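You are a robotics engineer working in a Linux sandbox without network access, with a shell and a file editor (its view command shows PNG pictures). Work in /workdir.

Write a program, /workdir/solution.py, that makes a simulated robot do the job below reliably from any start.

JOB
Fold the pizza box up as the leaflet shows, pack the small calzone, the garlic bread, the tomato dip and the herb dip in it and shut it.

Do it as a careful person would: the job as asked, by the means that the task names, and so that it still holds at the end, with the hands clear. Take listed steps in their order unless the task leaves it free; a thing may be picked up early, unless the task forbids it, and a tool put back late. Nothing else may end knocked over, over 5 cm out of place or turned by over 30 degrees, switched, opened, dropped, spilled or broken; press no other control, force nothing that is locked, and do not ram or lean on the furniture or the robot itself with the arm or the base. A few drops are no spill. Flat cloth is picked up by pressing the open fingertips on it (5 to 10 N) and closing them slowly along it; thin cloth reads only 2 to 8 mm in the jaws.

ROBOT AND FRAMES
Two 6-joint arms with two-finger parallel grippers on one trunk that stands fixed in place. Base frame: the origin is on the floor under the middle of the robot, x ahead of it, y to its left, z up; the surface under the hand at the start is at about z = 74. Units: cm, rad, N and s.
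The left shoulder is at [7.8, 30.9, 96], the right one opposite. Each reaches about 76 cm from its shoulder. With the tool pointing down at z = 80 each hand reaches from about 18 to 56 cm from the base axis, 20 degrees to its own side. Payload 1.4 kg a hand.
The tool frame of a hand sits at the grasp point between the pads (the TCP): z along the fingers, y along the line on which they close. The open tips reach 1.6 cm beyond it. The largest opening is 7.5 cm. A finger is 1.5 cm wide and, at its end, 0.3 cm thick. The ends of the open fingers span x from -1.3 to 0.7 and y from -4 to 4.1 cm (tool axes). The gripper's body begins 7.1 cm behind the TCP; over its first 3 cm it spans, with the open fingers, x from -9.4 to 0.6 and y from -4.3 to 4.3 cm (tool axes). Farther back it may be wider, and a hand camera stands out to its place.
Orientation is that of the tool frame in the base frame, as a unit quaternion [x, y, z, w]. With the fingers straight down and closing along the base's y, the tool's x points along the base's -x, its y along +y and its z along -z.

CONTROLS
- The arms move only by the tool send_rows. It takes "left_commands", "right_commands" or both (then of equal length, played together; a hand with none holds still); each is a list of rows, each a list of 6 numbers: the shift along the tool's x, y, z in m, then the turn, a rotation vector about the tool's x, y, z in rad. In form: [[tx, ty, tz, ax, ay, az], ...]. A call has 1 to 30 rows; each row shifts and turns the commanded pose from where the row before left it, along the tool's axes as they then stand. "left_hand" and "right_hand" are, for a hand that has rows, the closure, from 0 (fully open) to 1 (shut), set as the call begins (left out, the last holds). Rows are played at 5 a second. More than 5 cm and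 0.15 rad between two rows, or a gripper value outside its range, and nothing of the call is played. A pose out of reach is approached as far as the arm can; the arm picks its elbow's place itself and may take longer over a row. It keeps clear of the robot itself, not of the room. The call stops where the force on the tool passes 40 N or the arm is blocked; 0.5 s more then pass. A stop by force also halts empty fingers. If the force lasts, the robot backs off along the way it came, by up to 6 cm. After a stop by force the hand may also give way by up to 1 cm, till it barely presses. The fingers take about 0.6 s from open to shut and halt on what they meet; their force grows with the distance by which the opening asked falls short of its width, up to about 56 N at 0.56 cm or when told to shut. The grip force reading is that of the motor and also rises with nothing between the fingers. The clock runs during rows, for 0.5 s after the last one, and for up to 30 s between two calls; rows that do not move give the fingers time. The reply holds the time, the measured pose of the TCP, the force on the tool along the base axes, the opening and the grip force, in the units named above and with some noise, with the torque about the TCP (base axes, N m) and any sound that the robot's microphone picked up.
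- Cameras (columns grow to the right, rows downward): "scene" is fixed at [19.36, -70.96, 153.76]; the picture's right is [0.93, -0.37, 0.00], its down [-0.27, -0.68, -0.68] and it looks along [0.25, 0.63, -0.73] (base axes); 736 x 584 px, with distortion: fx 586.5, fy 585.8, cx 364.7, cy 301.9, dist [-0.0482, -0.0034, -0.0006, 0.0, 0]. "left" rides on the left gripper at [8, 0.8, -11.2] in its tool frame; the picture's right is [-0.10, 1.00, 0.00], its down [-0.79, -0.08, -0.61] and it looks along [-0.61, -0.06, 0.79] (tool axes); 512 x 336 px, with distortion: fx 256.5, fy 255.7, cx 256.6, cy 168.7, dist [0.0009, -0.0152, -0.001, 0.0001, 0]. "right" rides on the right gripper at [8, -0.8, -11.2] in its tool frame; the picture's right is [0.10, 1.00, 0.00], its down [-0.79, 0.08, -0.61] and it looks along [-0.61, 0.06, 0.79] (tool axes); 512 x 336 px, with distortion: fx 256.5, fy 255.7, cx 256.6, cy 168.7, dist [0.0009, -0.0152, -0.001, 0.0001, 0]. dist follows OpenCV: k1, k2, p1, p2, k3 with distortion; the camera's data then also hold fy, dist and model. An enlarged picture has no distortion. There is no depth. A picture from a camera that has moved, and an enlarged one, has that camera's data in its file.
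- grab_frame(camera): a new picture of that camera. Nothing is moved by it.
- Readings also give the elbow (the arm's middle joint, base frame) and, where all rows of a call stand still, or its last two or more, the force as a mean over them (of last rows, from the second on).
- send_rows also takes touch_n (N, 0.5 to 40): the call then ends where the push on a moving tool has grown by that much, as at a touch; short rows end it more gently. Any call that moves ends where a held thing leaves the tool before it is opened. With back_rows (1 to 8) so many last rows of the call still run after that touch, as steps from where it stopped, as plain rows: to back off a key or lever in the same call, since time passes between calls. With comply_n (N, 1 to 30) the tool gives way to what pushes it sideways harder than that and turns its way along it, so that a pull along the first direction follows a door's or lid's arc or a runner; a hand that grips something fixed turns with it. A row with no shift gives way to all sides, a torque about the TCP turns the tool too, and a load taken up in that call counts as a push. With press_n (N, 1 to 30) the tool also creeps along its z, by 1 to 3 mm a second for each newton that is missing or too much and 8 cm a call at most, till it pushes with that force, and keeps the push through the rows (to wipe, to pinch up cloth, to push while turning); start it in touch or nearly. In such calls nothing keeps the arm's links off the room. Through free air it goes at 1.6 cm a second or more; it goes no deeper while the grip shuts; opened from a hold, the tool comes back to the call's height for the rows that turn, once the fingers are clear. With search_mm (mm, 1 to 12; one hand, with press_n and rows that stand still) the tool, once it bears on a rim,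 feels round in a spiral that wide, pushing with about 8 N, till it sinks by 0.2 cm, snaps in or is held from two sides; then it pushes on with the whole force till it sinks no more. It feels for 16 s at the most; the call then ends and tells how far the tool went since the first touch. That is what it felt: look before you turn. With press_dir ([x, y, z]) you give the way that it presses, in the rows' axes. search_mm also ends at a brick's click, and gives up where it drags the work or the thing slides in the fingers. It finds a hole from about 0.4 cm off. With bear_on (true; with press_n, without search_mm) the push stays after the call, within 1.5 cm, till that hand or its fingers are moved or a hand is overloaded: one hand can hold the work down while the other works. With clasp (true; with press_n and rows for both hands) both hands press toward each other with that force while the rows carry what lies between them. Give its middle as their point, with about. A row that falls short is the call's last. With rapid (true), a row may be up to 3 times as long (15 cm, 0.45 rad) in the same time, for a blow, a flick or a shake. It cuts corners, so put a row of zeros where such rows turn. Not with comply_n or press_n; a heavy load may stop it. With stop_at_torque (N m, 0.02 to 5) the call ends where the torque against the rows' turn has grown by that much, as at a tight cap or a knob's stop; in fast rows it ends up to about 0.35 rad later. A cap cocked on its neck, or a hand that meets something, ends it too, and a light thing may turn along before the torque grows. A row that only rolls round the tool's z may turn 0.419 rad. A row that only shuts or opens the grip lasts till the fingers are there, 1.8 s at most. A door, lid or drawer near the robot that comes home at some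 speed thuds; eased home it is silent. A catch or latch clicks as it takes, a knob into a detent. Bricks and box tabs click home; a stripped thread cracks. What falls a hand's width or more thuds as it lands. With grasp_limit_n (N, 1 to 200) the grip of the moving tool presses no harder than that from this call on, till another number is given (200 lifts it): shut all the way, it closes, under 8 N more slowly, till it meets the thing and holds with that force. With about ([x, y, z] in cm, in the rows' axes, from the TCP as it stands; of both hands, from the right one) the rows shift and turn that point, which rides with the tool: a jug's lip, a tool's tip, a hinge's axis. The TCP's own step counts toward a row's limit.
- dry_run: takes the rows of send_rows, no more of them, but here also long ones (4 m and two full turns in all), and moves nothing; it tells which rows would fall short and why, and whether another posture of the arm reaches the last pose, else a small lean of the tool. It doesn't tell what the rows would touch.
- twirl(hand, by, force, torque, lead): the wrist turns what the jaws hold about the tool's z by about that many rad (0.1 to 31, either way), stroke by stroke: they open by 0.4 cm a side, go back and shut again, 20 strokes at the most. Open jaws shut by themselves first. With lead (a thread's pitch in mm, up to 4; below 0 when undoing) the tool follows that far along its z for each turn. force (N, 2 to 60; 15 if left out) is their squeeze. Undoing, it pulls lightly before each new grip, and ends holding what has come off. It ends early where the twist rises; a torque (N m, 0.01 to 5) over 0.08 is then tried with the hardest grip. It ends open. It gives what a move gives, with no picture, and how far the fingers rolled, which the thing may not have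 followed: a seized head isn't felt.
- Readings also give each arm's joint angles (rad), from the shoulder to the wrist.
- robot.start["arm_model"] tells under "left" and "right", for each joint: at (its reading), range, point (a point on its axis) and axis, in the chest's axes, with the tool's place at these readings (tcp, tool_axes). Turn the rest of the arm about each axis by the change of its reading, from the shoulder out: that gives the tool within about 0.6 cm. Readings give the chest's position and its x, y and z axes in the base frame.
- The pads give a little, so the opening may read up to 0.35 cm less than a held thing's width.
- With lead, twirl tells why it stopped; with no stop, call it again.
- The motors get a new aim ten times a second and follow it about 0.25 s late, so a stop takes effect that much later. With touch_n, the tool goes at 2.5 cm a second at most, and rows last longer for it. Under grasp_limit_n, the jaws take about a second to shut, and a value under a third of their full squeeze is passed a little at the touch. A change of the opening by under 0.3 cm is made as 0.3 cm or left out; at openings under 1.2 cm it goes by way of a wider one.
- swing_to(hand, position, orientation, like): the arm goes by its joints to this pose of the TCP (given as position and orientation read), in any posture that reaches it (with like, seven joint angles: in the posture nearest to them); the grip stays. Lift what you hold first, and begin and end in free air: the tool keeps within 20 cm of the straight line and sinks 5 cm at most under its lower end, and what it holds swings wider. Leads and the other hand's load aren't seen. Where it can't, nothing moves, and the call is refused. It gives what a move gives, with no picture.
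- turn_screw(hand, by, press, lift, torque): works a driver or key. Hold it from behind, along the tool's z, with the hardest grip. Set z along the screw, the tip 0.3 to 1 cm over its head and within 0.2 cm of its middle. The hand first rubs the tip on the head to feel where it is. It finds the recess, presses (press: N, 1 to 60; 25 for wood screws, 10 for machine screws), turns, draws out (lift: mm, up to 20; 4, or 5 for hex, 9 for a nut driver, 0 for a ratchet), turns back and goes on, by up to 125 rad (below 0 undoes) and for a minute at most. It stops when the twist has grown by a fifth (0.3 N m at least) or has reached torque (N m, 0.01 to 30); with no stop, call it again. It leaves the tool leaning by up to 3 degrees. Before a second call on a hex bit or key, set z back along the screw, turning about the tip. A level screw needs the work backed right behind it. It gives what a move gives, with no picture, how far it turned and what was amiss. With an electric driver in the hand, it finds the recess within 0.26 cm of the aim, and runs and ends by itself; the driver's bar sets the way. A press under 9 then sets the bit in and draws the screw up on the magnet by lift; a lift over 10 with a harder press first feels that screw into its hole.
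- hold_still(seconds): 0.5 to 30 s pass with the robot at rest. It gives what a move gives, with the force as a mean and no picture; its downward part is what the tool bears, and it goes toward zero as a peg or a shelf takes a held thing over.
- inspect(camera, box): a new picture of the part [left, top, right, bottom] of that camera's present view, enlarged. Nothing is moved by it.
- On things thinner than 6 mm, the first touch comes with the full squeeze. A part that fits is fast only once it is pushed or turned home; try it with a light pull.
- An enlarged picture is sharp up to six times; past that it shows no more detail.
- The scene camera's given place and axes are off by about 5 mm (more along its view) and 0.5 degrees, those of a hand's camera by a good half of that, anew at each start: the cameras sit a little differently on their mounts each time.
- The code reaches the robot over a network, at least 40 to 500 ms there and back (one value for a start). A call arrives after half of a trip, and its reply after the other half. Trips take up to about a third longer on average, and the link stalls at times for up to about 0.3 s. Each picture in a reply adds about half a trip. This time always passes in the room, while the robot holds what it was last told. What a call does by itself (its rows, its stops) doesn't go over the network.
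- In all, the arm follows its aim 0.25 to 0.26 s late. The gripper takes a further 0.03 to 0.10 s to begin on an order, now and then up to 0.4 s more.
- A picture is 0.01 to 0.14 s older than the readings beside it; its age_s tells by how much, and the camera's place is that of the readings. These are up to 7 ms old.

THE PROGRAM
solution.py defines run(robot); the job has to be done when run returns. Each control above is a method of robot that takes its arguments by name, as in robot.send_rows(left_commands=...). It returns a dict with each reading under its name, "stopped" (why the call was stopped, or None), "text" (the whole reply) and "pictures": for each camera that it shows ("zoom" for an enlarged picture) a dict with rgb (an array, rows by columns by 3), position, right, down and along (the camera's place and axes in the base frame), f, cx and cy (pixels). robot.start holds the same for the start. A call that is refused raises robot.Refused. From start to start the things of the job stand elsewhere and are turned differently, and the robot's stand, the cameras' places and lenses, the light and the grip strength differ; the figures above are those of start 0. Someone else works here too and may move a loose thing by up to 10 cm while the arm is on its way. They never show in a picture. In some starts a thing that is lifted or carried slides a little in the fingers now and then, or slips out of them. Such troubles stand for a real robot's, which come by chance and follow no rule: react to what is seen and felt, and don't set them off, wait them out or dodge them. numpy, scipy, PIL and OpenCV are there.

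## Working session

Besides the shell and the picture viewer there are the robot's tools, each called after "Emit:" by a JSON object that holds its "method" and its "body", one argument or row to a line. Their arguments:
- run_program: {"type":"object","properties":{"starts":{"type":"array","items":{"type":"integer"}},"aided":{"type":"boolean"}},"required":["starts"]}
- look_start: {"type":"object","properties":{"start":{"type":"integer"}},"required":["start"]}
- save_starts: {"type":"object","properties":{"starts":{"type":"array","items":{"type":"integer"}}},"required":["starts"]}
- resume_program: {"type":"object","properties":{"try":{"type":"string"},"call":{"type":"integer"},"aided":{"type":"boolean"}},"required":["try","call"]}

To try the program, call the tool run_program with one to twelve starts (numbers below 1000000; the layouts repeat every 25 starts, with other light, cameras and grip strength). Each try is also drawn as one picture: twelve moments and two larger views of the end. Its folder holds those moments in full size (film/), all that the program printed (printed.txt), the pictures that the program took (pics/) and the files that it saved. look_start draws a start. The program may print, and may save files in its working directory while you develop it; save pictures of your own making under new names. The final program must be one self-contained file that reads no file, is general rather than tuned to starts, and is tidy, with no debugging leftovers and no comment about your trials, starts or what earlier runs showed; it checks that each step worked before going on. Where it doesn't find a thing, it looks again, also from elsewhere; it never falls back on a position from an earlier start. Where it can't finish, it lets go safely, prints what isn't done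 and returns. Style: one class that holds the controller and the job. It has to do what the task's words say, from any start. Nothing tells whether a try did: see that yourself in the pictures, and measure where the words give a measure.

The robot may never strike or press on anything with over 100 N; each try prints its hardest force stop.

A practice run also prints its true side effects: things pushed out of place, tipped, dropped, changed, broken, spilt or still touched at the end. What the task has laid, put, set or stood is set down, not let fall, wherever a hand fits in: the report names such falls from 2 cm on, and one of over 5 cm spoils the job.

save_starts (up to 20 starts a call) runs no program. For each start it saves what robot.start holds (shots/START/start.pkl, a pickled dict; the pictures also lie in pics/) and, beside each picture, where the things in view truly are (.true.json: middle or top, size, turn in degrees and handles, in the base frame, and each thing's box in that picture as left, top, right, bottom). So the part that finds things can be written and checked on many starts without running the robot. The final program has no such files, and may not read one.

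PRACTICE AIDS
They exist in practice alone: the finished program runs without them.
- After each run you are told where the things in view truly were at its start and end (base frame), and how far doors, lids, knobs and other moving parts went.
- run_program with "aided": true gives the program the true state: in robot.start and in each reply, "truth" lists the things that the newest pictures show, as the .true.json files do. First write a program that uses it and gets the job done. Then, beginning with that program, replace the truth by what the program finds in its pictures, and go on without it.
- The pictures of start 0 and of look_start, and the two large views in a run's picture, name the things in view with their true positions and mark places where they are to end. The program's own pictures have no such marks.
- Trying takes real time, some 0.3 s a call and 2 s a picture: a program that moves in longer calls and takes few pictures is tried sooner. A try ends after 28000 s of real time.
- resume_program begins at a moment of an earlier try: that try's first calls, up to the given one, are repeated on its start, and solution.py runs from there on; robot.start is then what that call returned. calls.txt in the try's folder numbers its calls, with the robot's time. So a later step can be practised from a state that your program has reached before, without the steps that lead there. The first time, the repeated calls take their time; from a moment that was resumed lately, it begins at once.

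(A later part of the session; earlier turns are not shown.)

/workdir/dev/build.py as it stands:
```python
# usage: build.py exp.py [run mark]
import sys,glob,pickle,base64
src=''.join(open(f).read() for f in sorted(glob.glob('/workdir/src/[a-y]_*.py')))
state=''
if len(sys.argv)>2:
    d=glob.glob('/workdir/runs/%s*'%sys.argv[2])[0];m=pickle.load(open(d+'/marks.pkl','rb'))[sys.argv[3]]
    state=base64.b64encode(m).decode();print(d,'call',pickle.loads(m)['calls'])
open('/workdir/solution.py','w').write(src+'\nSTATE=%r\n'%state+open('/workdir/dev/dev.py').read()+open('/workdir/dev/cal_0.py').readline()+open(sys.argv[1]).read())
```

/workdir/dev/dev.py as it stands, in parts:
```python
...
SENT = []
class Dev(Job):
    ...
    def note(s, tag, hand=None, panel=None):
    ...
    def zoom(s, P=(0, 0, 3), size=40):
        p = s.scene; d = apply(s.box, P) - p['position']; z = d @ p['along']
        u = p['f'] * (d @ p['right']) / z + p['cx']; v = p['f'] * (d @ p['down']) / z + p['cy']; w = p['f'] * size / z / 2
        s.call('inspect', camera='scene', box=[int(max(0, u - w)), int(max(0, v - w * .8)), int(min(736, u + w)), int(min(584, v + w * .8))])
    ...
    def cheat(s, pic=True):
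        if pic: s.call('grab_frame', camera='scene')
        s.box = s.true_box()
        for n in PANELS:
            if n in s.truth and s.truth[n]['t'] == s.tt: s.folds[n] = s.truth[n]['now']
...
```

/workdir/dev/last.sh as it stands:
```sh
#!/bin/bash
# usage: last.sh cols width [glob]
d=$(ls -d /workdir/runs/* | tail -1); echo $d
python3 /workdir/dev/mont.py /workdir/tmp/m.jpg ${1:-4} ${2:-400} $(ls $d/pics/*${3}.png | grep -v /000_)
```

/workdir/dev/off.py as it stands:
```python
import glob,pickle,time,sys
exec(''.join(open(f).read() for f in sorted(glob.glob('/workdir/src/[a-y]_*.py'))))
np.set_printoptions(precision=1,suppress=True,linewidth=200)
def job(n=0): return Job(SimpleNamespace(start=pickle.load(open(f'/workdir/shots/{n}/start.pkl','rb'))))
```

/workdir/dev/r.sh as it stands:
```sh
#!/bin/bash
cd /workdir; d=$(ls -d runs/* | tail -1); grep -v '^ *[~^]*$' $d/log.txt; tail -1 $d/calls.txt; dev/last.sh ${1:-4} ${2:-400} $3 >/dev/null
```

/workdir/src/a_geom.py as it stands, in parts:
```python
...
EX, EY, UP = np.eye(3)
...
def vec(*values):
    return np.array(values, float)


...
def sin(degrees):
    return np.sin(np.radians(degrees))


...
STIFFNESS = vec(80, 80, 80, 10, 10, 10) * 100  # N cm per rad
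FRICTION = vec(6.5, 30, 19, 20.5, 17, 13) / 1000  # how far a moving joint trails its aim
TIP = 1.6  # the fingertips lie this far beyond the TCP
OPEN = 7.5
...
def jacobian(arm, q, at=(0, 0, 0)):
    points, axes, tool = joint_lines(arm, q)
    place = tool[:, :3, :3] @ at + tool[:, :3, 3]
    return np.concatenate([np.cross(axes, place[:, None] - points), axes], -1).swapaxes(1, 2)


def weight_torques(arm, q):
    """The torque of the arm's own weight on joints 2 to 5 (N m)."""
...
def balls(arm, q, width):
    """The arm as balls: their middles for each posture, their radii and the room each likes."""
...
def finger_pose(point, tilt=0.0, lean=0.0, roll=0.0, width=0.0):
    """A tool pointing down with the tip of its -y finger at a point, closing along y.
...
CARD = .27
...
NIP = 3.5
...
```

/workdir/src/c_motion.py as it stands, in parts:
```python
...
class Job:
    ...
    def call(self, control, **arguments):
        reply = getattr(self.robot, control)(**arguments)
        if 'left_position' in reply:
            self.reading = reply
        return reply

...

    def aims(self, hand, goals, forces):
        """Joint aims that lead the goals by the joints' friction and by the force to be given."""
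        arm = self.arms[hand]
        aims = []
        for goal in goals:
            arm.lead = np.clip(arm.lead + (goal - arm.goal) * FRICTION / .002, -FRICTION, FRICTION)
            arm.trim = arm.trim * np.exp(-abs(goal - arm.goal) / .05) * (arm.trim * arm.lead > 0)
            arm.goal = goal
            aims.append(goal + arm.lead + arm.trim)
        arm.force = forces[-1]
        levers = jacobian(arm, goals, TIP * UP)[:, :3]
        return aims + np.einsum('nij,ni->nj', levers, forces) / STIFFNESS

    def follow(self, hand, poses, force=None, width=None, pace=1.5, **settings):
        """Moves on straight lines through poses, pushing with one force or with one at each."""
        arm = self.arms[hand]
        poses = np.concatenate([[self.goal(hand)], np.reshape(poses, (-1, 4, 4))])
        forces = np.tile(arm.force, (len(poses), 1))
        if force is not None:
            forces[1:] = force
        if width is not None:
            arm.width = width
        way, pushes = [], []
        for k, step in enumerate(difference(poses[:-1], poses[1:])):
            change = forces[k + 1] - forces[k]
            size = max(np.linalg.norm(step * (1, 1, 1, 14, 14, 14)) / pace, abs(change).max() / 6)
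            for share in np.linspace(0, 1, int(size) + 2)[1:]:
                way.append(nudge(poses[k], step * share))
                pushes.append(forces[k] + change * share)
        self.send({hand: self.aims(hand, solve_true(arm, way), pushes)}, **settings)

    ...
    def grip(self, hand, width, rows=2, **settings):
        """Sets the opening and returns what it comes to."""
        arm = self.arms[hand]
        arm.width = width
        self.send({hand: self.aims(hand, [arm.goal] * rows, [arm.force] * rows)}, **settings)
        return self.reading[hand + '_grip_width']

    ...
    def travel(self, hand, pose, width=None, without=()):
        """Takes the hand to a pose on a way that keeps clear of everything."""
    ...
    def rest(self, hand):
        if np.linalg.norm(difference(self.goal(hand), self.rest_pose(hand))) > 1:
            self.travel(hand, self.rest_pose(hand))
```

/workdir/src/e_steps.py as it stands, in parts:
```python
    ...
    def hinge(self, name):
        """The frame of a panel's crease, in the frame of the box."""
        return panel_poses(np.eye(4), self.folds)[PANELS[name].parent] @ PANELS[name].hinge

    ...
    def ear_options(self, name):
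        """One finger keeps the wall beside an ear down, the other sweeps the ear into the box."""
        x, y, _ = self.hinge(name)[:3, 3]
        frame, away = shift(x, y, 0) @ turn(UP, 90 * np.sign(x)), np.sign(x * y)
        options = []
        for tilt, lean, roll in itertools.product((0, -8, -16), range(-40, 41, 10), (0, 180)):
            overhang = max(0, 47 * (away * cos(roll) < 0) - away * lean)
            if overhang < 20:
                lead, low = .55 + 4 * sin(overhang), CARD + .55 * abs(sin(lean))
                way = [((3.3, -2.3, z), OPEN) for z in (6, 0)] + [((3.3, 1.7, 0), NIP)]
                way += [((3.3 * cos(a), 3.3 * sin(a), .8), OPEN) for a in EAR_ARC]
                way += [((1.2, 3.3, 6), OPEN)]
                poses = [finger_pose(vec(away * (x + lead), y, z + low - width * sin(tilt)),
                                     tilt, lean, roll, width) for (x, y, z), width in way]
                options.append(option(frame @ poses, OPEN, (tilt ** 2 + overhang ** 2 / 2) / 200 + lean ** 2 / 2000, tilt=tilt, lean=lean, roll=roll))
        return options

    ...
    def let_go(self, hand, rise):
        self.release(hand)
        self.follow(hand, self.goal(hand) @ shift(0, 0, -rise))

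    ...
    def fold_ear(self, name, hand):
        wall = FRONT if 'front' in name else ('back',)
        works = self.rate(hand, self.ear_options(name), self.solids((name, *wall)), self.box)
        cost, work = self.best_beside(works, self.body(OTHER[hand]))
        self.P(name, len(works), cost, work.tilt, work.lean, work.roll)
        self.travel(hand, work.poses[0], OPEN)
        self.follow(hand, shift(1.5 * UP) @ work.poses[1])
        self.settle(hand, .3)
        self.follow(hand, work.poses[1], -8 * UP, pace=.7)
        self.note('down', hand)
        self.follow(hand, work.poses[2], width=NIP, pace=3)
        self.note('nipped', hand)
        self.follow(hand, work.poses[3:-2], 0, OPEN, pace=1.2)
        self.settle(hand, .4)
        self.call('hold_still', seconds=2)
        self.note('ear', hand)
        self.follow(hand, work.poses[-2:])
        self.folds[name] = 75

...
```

```bash
cd /workdir && cat > dev/t.py <<'E'
exec(open('/workdir/dev/off.py').read())
s=job(0); S=pickle.load(open('runs/041_start0/sent.pkl','rb')); a=s.arms['left']
for c,h,st,aims,goal,lead,trim,F,q,Fm,w in S[-7:]:
    if h=='left':
        b=balls(a,q,w); print(c,st[-2:],'q-aim',(1000*(q-aims[-1])).round(),'lead',(1000*lead).round(),'trim',(1000*trim).round(),Fm,'cam',b.middle[0,len(a.balls)+19], 'J4',b.middle[0,17])
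E
python3 dev/t.py
```

```text
265 ['travel', 'travel'] q-aim [-23. -22. -14.  58.  14.   8.] lead [  6.  30.  19. -20. -17. -13.] trim [-0. -0. -0.  0.  0.  0.] [0.1, -0.4, 0.8] cam [21.8 20.7 85.3] J4 [ 21.1  16.2 103.6]
267 ['fold_ear', 'follow'] q-aim [-10. -22. -13.  50.  -8.   4.] lead [  6.  30.  19. -20.  -3. -13.] trim [-0. -0. -0.  0.  0.  0.] [1.1, 0.2, 0.9] cam [21.7 20.5 80.8] J4 [20.8 16.1 99.1]
269 ['settle', 'grip'] q-aim [-12.  24.  20.  25. -20.  -1.] lead [  6. -26. -16. -20.  14. -13.] trim [  0.  -0.  -0. -23.   0.   0.] [0.5, 0.9, -1.6] cam [22.7 19.9 80.9] J4 [20.9 16.1 99.3]
271 ['settle', 'grip'] q-aim [-12.  22.  24. -34. -20.   1.] lead [  6. -26. -16.  17.  14. -13.] trim [ 5.  0. -4. -0.  0.  0.] [1.0, 0.7, -1.9] cam [22.6 19.8 80.9] J4 [20.8 16.  99.3]
273 ['settle', 'grip'] q-aim [-10.  20.  20. -24. -19.   1.] lead [  6. -26. -16.  17.  14. -13.] trim [ 5.  0. -7. 15.  0.  0.] [0.3, 1.1, -2.3] cam [22.4 19.9 81.1] J4 [20.9 15.9 99.5]
275 ['fold_ear', 'follow'] q-aim [ -5. -86. -12. -39. -48.   9.] lead [  6.  30.  19. -20.  17. -13.] trim [ 5.  0. -0.  0.  0.  0.] [-7.8, 8.9, 32.1] cam [21.3 20.7 79.7] J4 [20.2 16.3 98. ]
277 ['fold_ear', 'follow'] q-aim [ -3. -83.   7. -47. -35.  36.] lead [ -6.  30. -19.  20. -17. -13.] trim [ 0.  0. -0.  0.  0.  0.] [-6.6, 9.9, 28.4] cam [23.2 21.3 79.6] J4 [22.8 16.5 98. ]
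```

```bash
cd /workdir && cat > dev/t.py <<'E'
exec(open('/workdir/dev/off.py').read())
s=job(0); S=pickle.load(open('runs/041_start0/sent.pkl','rb'))
f=lambda v:' '.join('%4.0f'%x for x in v)
for c,h,st,aims,goal,lead,trim,F,q,Fm,w in S:
    if not F.any() and w>1: print(c,h[0],st[-1][:4],'q-aim',f(1000*(q-aims[-1])),'| lead',''.join('+' if l>.9 else '-' if l<-.9 else '.' for l in lead/FRICTION),'| J4 steps',f(1000*np.diff(aims[-4:,3])),'| g',weight_torques(s.arms[h],q)[0])
E
python3 dev/t.py
```

```text
199 l trav q-aim   -5  -29   24   15   12   18 | lead ++---- | J4 steps   -5   -5   -4 | g [11.9  5.3  0.4  0. ]
201 l foll q-aim   -2  -21  -32   37    5    6 | lead +++-.. | J4 steps  -37  -36  -34 | g [12.1  5.1  0.4  0. ]
203 l grip q-aim    9   31  -14   21    7    6 | lead ..+-.. | J4 steps  | g [12.   5.1  0.4  0. ]
205 l grip q-aim    8   34   28  -25    7    6 | lead ...... | J4 steps  | g [12.1  5.1  0.4  0. ]
207 l grip q-aim    5   36   11  -14    7    6 | lead ...... | J4 steps  | g [12.1  5.2  0.4  0. ]
209 l grip q-aim   -2   34   -4   15    7    6 | lead ...... | J4 steps  | g [12.   5.1  0.4  0. ]
221 r trav q-aim   -5  -35   35   14   23  -35 | lead ++---+ | J4 steps   -2   -2   -2 | g [11.9  5.   0.2  0.3]
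223 r foll q-aim   -4  -40    7   19   17  -10 | lead +++--+ | J4 steps  -41  -39 | g [11.9  4.8  0.2  0.3]
225 r grip q-aim   -6  -32   30   12   16  -10 | lead ++.--+ | J4 steps  | g [12.   4.8  0.2  0.3]
227 r grip q-aim   -6   31   10  -14   16  -10 | lead +...-+ | J4 steps  | g [12.1  4.9  0.2  0.3]
229 r grip q-aim   -6   34   -6  -11   14  -10 | lead +...-+ | J4 steps  | g [12.   4.8  0.1  0.3]
231 r grip q-aim   -6   38   14   -9   14  -10 | lead +...-+ | J4 steps  | g [12.   4.8  0.2  0.3]
237 r foll q-aim   -9  -29   29  -19    1  -15 | lead ++-.++ | J4 steps   -8   18   22 | g [10.5  4.3  0.2  0.3]
239 r grip q-aim   -9  -27   33  -12   30  -14 | lead ++-..+ | J4 steps  | g [10.5  4.3  0.2  0.3]
241 r grip q-aim   -9  -27   37  -12   42  -12 | lead ++-..+ | J4 steps  | g [10.5  4.3  0.2  0.3]
243 r grip q-aim   -9  -27   40  -12   42   -8 | lead ++-..+ | J4 steps  | g [10.5  4.3  0.2  0.3]
246 r foll q-aim    9   32   28  -37   16   15 | lead ---+-- | J4 steps   43   44   45 | g [10.3  4.7  0.2  0.3]
250 l grip q-aim    4   -5   -4    0    5    0 | lead ...... | J4 steps    0 | g [11.7  5.2  0.4  0. ]
252 l foll q-aim   -0   34   32  -35   12    2 | lead .--+.. | J4 steps   37   38   39 | g [11.5  5.3  0.4  0. ]
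254 r trav q-aim    9   13  -12  -21  -19   33 | lead --+++- | J4 steps   15   15   15 | g [ 4.6  5.4  0.3 -0. ]
256 l trav q-aim    7   18  -11  -22  -18  -23 | lead --++++ | J4 steps   13   13   13 | g [ 4.2  5.4  0.4 -0. ]
259 r trav q-aim   -4  -24   22   27  -22  -17 | lead ++--++ | J4 steps  -58  -58  -58 | g [10.   4.6  0.3 -0. ]
261 r foll q-aim   -2  -35  -11   37  -12  -11 | lead +++-.+ | J4 steps  -21  -21  -20 | g [10.   4.4  0.3 -0. ]
265 l trav q-aim  -23  -22  -14   58   14    8 | lead +++--- | J4 steps -112 -112 -112 | g [4.8 4.3 0.9 0.2]
267 l foll q-aim  -10  -22  -13   50   -8    4 | lead +++-.- | J4 steps  -84  -85 | g [5.3 3.2 0.9 0.2]
269 l grip q-aim  -12   24   20   25  -20   -1 | lead +..-.- | J4 steps  | g [5.4 3.4 1.  0.2]
271 l grip q-aim  -12   22   24  -34  -20    1 | lead +....- | J4 steps  | g [5.4 3.4 1.  0.2]
273 l grip q-aim  -10   20   20  -24  -19    1 | lead +....- | J4 steps  | g [5.4 3.4 1.  0.2]
```

```bash
cd /workdir
python3 - <<'E'
p='src/c_motion.py'; s=open(p).read()
a=s.index("    def aims"); b=s.index("    def follow")
s=s[:a]+'''    def aims(self, hand, goals, forces):
        """Joint aims that lead the goals by the joints' friction and by the force to be given."""
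        arm = self.arms[hand]
        if abs(goals[-1] - arm.goal).max() > .01:
            goals, forces = [*goals, goals[-1], goals[-1]], [*forces, forces[-1], forces[-1]]
        aims = []
        for goal in goals:
            step, arm.goal = goal - arm.goal, goal
            arm.lead = np.clip(arm.lead + step * FRICTION / .002, -FRICTION, FRICTION)
            arm.trim = arm.trim * np.exp(-abs(step) / .05) * (arm.trim * arm.lead > 0)
            aims.append(goal + arm.lead + arm.trim + DRAG * step)
        arm.force = forces[-1]
        levers = jacobian(arm, goals, TIP * UP)[:, :3]
        return aims + np.einsum('nij,ni->nj', levers, forces) / STIFFNESS

'''+s[b:]
open(p,'w').write(s)
p='src/a_geom.py'; s=open(p).read()
s=s.replace("TIP = 1.6 ","DRAG = vec(0, 0, 0, .4, .4, .4)  # by how many rows a joint lags behind the first three\nTIP = 1.6 ")
open(p,'w').write(s)
p='src/e_steps.py'; s=open(p).read()
s=s.replace("lead, low = .55 + 4 * sin(overhang), CARD + .55 * abs(sin(lean))","lead, low = .55 + 4 * sin(overhang), CARD + .55 * abs(sin(lean)) + (y > 0)")
s=s.replace("""        self.follow(hand, work.poses[1], -8 * UP, pace=.7)
        self.note('down', hand)
        self.follow(hand, work.poses[2], width=NIP, pace=3)
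        self.note('nipped', hand)
""","""        if 'front' in name:
            self.follow(hand, work.poses[1], -8 * UP, pace=.7)
            self.follow(hand, work.poses[2], width=NIP, pace=3)
            self.note('nipped', hand)
""")
open(p,'w').write(s)
E
python3 dev/build.py dev/x6.py 041 over2
```

```text
/workdir/runs/041_start0 call 257
```

Emit:
{"method": "resume_program", "body": {
  "try": "041_start0",
  "call": 257,
  "aided": true
}}

```text
start 0: the program ran to its end; ended at 397 s after 125 calls; force stops 0; side effects: pz box is still touched; picture: runs/042_start0/film.png
truly, at the start (base frame, cm): pizza box middle [47.5, -14.2, 74.1], turned -1.0 degrees; small calzone middle [54.0, 33.8, 76.5], turned 142.0 degrees; pizza box inside top [47.5, -14.0, 74.3], turned -1.0 degrees; garlic bread middle [43.7, 42.0, 76.2], turned 142.0 degrees; tomato dip middle [33.7, -41.8, 75.5], turned -107.0 degrees; herb dip middle [56.1, -43.2, 75.5], turned 125.0 degrees; serving board middle [49.4, 37.6, 74.5], turned 52.0 degrees; pizza box left side middle [35.4, -13.9, 74.1], turned to 0.0 degrees (shut 90.0, open 0.0); pizza box left front ear middle [35.1, -26.7, 74.1], turned to -0.0 degrees (shut 90.0, open 0.0); pizza box left back ear middle [35.7, -1.3, 74.1], turned to 0.0 degrees (shut 90.0, open 0.0); pizza box lid flap middle [48.4, 22.2, 74.1], turned to 0.0 degrees (shut 90.0, open 0.0); pizza box front wall middle [47.2, -26.8, 74.1], turned to -0.0 degrees (shut 90.0, open 0.0); pizza box back wall middle [47.8, -1.6, 74.1], turned to -0.0 degrees (shut 90.0, open 0.0); pizza box wall top middle [47.1, -29.6, 74.1], turned to -0.0 degrees (shut 90.0, open 0.0); pizza box inner wall middle [47.1, -32.4, 74.1], turned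 to 0.0 degrees (shut 90.0, open 0.0); pizza box left lid wing middle [37.0, 11.1, 74.1], turned to 0.0 degrees (shut 90.0, open 0.0)
truly, at the end (base frame, cm): pizza box middle [39.5, -4.4, 74.1], turned 19.0 degrees; small calzone middle [54.0, 33.8, 76.5], turned 142.0 degrees; pizza box inside top [39.4, -4.2, 74.3], turned 19.0 degrees; garlic bread middle [43.7, 42.0, 76.2], turned 142.0 degrees; tomato dip middle [33.7, -41.8, 75.5], turned -107.0 degrees; herb dip middle [56.1, -43.2, 75.5], turned 125.0 degrees; pizza box left back ear middle [29.0, 3.5, 76.8], turned to 68.2 degrees (shut 90.0, open 0.0); pizza box back wall middle [35.3, 7.5, 74.1], turned to 0.0 degrees (shut 90.0, open 0.0); pizza box left side middle [30.2, -7.6, 76.6], turned to 85.2 degrees (shut 90.0, open 0.0); pizza box right back ear middle [42.8, 8.1, 76.8], turned to 71.2 degrees (shut 90.0, open 0.0); pizza box right side middle [48.8, -1.2, 76.6], turned to 86.0 degrees (shut 90.0, open 0.0); pizza box left front ear middle [36.2, -16.2, 76.8], turned to 84.0 degrees (shut 90.0, open 0.0); pizza box front wall middle [43.3, -15.4, 76.1], turned to 53.8 degrees (shut 90.0, open 0.0); pizza box right front ear middle [49.3, -11.7, 76.8], turned to 84.6 degrees (shut 90.0, open 0.0); pizza box wall top middle [43.7, -16.7, 78.5], turned to 42.3 degrees (shut 90.0, open 0.0); pizza box inner wall middle [43.6, -16.4, 81.2], turned to 0.9 degrees (shut 90.0, open 0.0)
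truly, parts that move: pizza box left side turns from 90 (shut) to 0 (open) degrees: 0 at the start, 0 to 86 on the way, 85.2 at the end; pizza box left front ear turns from 90 (shut) to 0 (open) degrees: -0 at the start, -0 to 118.7 on the way, 84 at the end; pizza box left back ear turns from 90 (shut) to 0 (open) degrees: 0 at the start, -1 to 119.6 on the way, 68.2 at the end; pizza box lid flap turns from 90 (shut) to 0 (open) degrees: 0 at the start, 0 to 0 on the way, 0 at the end; pizza box front wall turns from 90 (shut) to 0 (open) degrees: -0 at the start, -0 to 94.4 on the way, 53.8 at the end; pizza box back wall turns from 90 (shut) to 0 (open) degrees: -0 at the start, -0 to 0.2 on the way, 0 at the end; pizza box wall top turns from 90 (shut) to 0 (open) degrees: -0 at the start, -1.4 to 76.1 on the way, 42.3 at the end; pizza box inner wall turns from 90 (shut) to 0 (open) degrees: 0 at the start, -1.5 to 13.2 on the way, 0.9 at the end
```

```bash
cd /workdir && dev/r.sh 4 400
```

```text
plan ears 25 6 hold 0.1 work 2.0 crowd 0.33
left back ear 6 1.9693357293376865 -8 -40 0
ear l [-3.5 8.5 3. ] e [0.4 0. 0.1] F [ 1. -0. -1.] w7.49 pb=[39.5, -4.4, 74.1]/19/0 ls=79 lfe=79 lbe=120 fr=12 to=1 lw=1 rfe=82 rs=88 rbe=-12 rw=1
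right back ear 6 0.9225000000000001 0 40 180
ear l [3.6 8.7 2.3] e [ 0. 0.2 -0.1] F [-1. 2. -0.] w7.49 lbe=68 rs=82 rbe=123
seen pb=[39.5, -4.4, 74.2]/19/0 rbe=71
== ears: call 306, 322 s
plan the front wall 137 14 hold 0.4 work 0.0 crowd 0.04
lifted r [ 0.9 -13. 7.1] e [-0.6 2.6 -0.3] F [-0. -1. -1.] w5.07 pb=[39.5, -4.4, 74.1]/19/0 fr=51 to=3 in=2
upright r [ 1.3 -8.9 3.1] e [-0.2 0.3 -0.3] F [ 0. -3. 2.] w5.07 lfe=84 fr=69 to=4 in=3 rfe=85
pinched r [ 1.2 -9.9 3. ] e [-0.3 0.1 -0.2] F [-3. -1. 0.] w0.20 ls=78 lfe=103 fr=93 to=-1 in=-1 rfe=110 rs=81
seen lfe=79 fr=52 to=1 in=1 rfe=82
== front2: call 344, 364 s
0.43741710670587153
roll r [ 1.7 -12.6 7.1] e [-0.3 0.2 -0.6] F [ 2. -3. -2.] w5.46 lfe=91 fr=91 to=3 in=2 rfe=90
roll r [ 1.7 -11.5 7. ] e [-0.3 -0.7 -0.5] F [ 2. -6. 0.] w5.46 lfe=106 fr=93 to=11 in=8 rfe=112
roll r [ 1.6 -10.4 6.3] e [-0.4 -0.9 -0. ] F [-0. -5. 5.] w5.46 lfe=113 fr=94 to=30 in=12 rfe=124
roll r [ 1.6 -9.5 5. ] e [-0.4 -0.5 0.6] F [-1. -5. 10.] w5.46 ls=79 lfe=116 to=58 rfe=123 rs=80
roll r [ 1.7 -9. 5.4] e [-0.3 -0.5 1.5] F [ 1. -6. 11.] w4.13 ls=80 to=61 rfe=119
roll r [ 1.6 -8.6 5.3] e [-0.4 0. 2.3] F [-3. -5. 21.] w3.31 ls=81 lfe=118 to=63 in=13 rs=81
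roll r [ 1.7 -8.3 5.5] e [-0.3 0.8 3.1] F [-5. -3. 19.] w2.42 ls=82 fr=93 to=65 rs=82
roll r [ 1.7 -8. 5.4] e [-0.3 1.6 3.4] F [-3. -1. 23.] w1.33 ls=83 lfe=119 to=69 rs=83
squeezed r [ 1.8 -7.9 5.3] e [-0.2 1.7 3.3] F [-3. -0. 19.] w0.00 ls=86 lfe=118 fr=92 to=75 in=10 rfe=118 rs=86
seen ls=85 lfe=84 fr=54 to=42 in=1 rfe=85
== roll: call 382, 397 s
382 396.7 s inspect
```

```bash
cd /workdir
cat > dev/x7.py <<'E'
R2 = ((-4.5, 12, 20, 5.5, 0, 0), (-4, 8.2, 20, 5.5, 0, 0), (-2.7, 8.2, 20, 5.5, 1, 0), (.8, 8.2, 20, 5.5, 2, -.5), (3.3, 6.8, 15, 5.5, 3, -1.5), (4, 5.1, 10, 5.5, 1.6, -4), (3.6, 2.9, 5, 5.5, .7, -6),
      (3.4, 2.6, 3, 4, .7, -6), (2.7, 2, 0, 3, .7, -6), (1.8, 1.5, 0, 2, 1, -6), (.9, 1.3, 0, 1.1, 1, -6))
def roll2(s):
    hand = 'right'
    H = s.box @ s.hinge('front')
    poses = np.array([H @ finger_pose(vec(1.5, y, z), tilt, 0, 180 if (np.linalg.inv(H) @ s.goal(hand))[0, 0] > 0 else 0, -width) for y, z, tilt, width, _, _ in R2])
    s.travel(hand, poses[0], 5.5)
    forces = [s.box[:3, :3] @ (0, y, z) for *_, y, z in R2]
    for rows in ([1, 2, 3], [4], [5], [6], [7], [8], [9], [10]):
        s.follow(hand, poses[rows], [forces[k] for k in rows], R2[rows[0]][3], pace=1)
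        s.note('roll', hand)
        if rows[0] in (5, 6, 8): s.call('grab_frame', camera=hand)
    s.grip(hand, 0, 6)
    s.note('squeezed', hand); s.call('grab_frame', camera=hand)
    s.let_go('right', 8); s.call('grab_frame', camera=hand); s.rest('right'); s.zoom(); s.cheat(False); s.note('seen')
STEPS = [roll2]
E
python3 dev/build.py dev/x7.py 042 roll
```

```text
/workdir/runs/042_start0 call 382
```

Emit:
{"method": "resume_program", "body": {
  "try": "042_start0",
  "call": 382,
  "aided": true
}}

```text
start 0: the program ran to its end; ended at 414 s after 17 calls; force stops 0; side effects: pz box is still touched; pz box front is still touched; pz box inner is still touched; picture: runs/043_start0/film.png
truly, at the start (base frame, cm): pizza box middle [47.5, -14.2, 74.1], turned -1.0 degrees; small calzone middle [54.0, 33.8, 76.5], turned 142.0 degrees; pizza box inside top [47.5, -14.0, 74.3], turned -1.0 degrees; garlic bread middle [43.7, 42.0, 76.2], turned 142.0 degrees; tomato dip middle [33.7, -41.8, 75.5], turned -107.0 degrees; herb dip middle [56.1, -43.2, 75.5], turned 125.0 degrees; serving board middle [49.4, 37.6, 74.5], turned 52.0 degrees; pizza box left side middle [35.4, -13.9, 74.1], turned to 0.0 degrees (shut 90.0, open 0.0); pizza box left front ear middle [35.1, -26.7, 74.1], turned to -0.0 degrees (shut 90.0, open 0.0); pizza box left back ear middle [35.7, -1.3, 74.1], turned to 0.0 degrees (shut 90.0, open 0.0); pizza box lid flap middle [48.4, 22.2, 74.1], turned to 0.0 degrees (shut 90.0, open 0.0); pizza box front wall middle [47.2, -26.8, 74.1], turned to -0.0 degrees (shut 90.0, open 0.0); pizza box back wall middle [47.8, -1.6, 74.1], turned to -0.0 degrees (shut 90.0, open 0.0); pizza box wall top middle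 [47.1, -29.6, 74.1], turned to -0.0 degrees (shut 90.0, open 0.0); pizza box inner wall middle [47.1, -32.4, 74.1], turned to 0.0 degrees (shut 90.0, open 0.0); pizza box left lid wing middle [37.0, 11.1, 74.1], turned to 0.0 degrees (shut 90.0, open 0.0)
truly, at the end (base frame, cm): pizza box middle [39.5, -4.4, 74.1], turned 19.0 degrees; small calzone middle [54.0, 33.8, 76.5], turned 142.0 degrees; pizza box inside top [39.4, -4.2, 74.3], turned 19.0 degrees; garlic bread middle [43.7, 42.0, 76.2], turned 142.0 degrees; tomato dip middle [33.7, -41.8, 75.5], turned -107.0 degrees; herb dip middle [56.1, -43.2, 75.5], turned 125.0 degrees; pizza box inner wall middle [42.2, -12.1, 76.9], turned to 50.2 degrees (shut 90.0, open 0.0); pizza box front wall middle [42.8, -14.0, 76.6], turned to 90.5 degrees (shut 90.0, open 0.0); pizza box wall top middle [42.7, -13.6, 79.0], turned to 98.2 degrees (shut 90.0, open 0.0); pizza box right front ear middle [49.0, -11.5, 76.6], turned to 90.0 degrees (shut 90.0, open 0.0); pizza box left back ear middle [29.2, 3.5, 76.6], turned to 68.2 degrees (shut 90.0, open 0.0); pizza box back wall middle [35.3, 7.5, 74.2], turned to 0.0 degrees (shut 90.0, open 0.0); pizza box left side middle [30.4, -7.5, 76.6], turned to 90.6 degrees (shut 90.0, open 0.0); pizza box right back ear middle [42.6, 8.0, 76.6], turned to 71.2 degrees (shut 90.0, open 0.0); pizza box right side middle [48.6, -1.2, 76.6], turned to 90.6 degrees (shut 90.0, open 0.0); pizza box lid middle [31.4, 19.0, 74.2], turned to -0.0 degrees (shut 90.0, open 0.0)
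truly, parts that move: pizza box left side turns from 90 (shut) to 0 (open) degrees: 0 at the start, 0 to 90.6 on the way, 90.6 at the end; pizza box left front ear turns from 90 (shut) to 0 (open) degrees: -0 at the start, -0 to 118.7 on the way, 98 at the end; pizza box left back ear turns from 90 (shut) to 0 (open) degrees: 0 at the start, -1 to 119.6 on the way, 68.2 at the end; pizza box lid flap turns from 90 (shut) to 0 (open) degrees: 0 at the start, 0 to 0 on the way, 0 at the end; pizza box front wall turns from 90 (shut) to 0 (open) degrees: -0 at the start, -0 to 94.4 on the way, 90.5 at the end; pizza box back wall turns from 90 (shut) to 0 (open) degrees: -0 at the start, -0 to -0 on the way, 0 at the end; pizza box wall top turns from 90 (shut) to 0 (open) degrees: -0 at the start, -1.4 to 98.2 on the way, 98.2 at the end; pizza box inner wall turns from 90 (shut) to 0 (open) degrees: 0 at the start, -1.5 to 50.2 on the way, 50.2 at the end
```

```bash
cd /workdir && dev/r.sh 3 420
```

```text
roll r [ 1.2 -11.3 6.9] e [-0.3 0.7 -0.5] F [ 2. -1. -1.] w5.50 pb=[39.5, -4.4, 74.1]/19/0 ls=84 lfe=88 lbe=68 fr=81 to=47 in=1 lw=1 rfe=88 rs=85 rbe=71 rw=1
roll r [ 1.2 -8.9 5.8] e [-0.3 0.6 -0.4] F [ 3. -2. 1.] w5.50 ls=85 lfe=97 fr=91 to=63 in=6 rfe=96 rs=86
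roll r [ 1.1 -8.7 4.6] e [-0.4 0.2 -0.2] F [ 1. -1. 6.] w5.50 ls=87 lfe=98 to=78 in=12 rfe=98 rs=87
roll r [ 1.1 -8.7 2.3] e [-0.4 0.6 -0.5] F [ 0. -0. 6.] w5.54 ls=91 to=98 in=25 rfe=93 rs=91
roll r [ 1.2 -8.1 1.9] e [-0.3 0.7 -0.7] F [-3. 0. 4.] w4.06 in=33 rfe=92
!! 398 stopped in row 3 (right hand) the held thing left the tool; the commanded pose is now the measured one
st):
  File "solution.py", line 938, in run
    if step.__name__ not in s.done: step(s); s.mark(step.__name__)
  File "solution.py", line 953, in roll2
    s.follow(hand, poses[rows], [forces[k] for k in rows], R2[rows[0]][3], pace=1)
  File "solution.py", line 442, in follow
    self.send({hand: self.aims(hand, solve_true(arm, way), pushes)}, **settings)
  File "solution.py", line 903, in send
    Job.send(s, aims, **k)
  File "solution.py", line 402, in send
    self.break_off(aims, 'a move was stopped')
  File "solution.py", line 409, in break_off
    raise RuntimeError(why)
RuntimeError: a move was stopped
end in=50 rfe=90
399 413.4 s grab_frame
```

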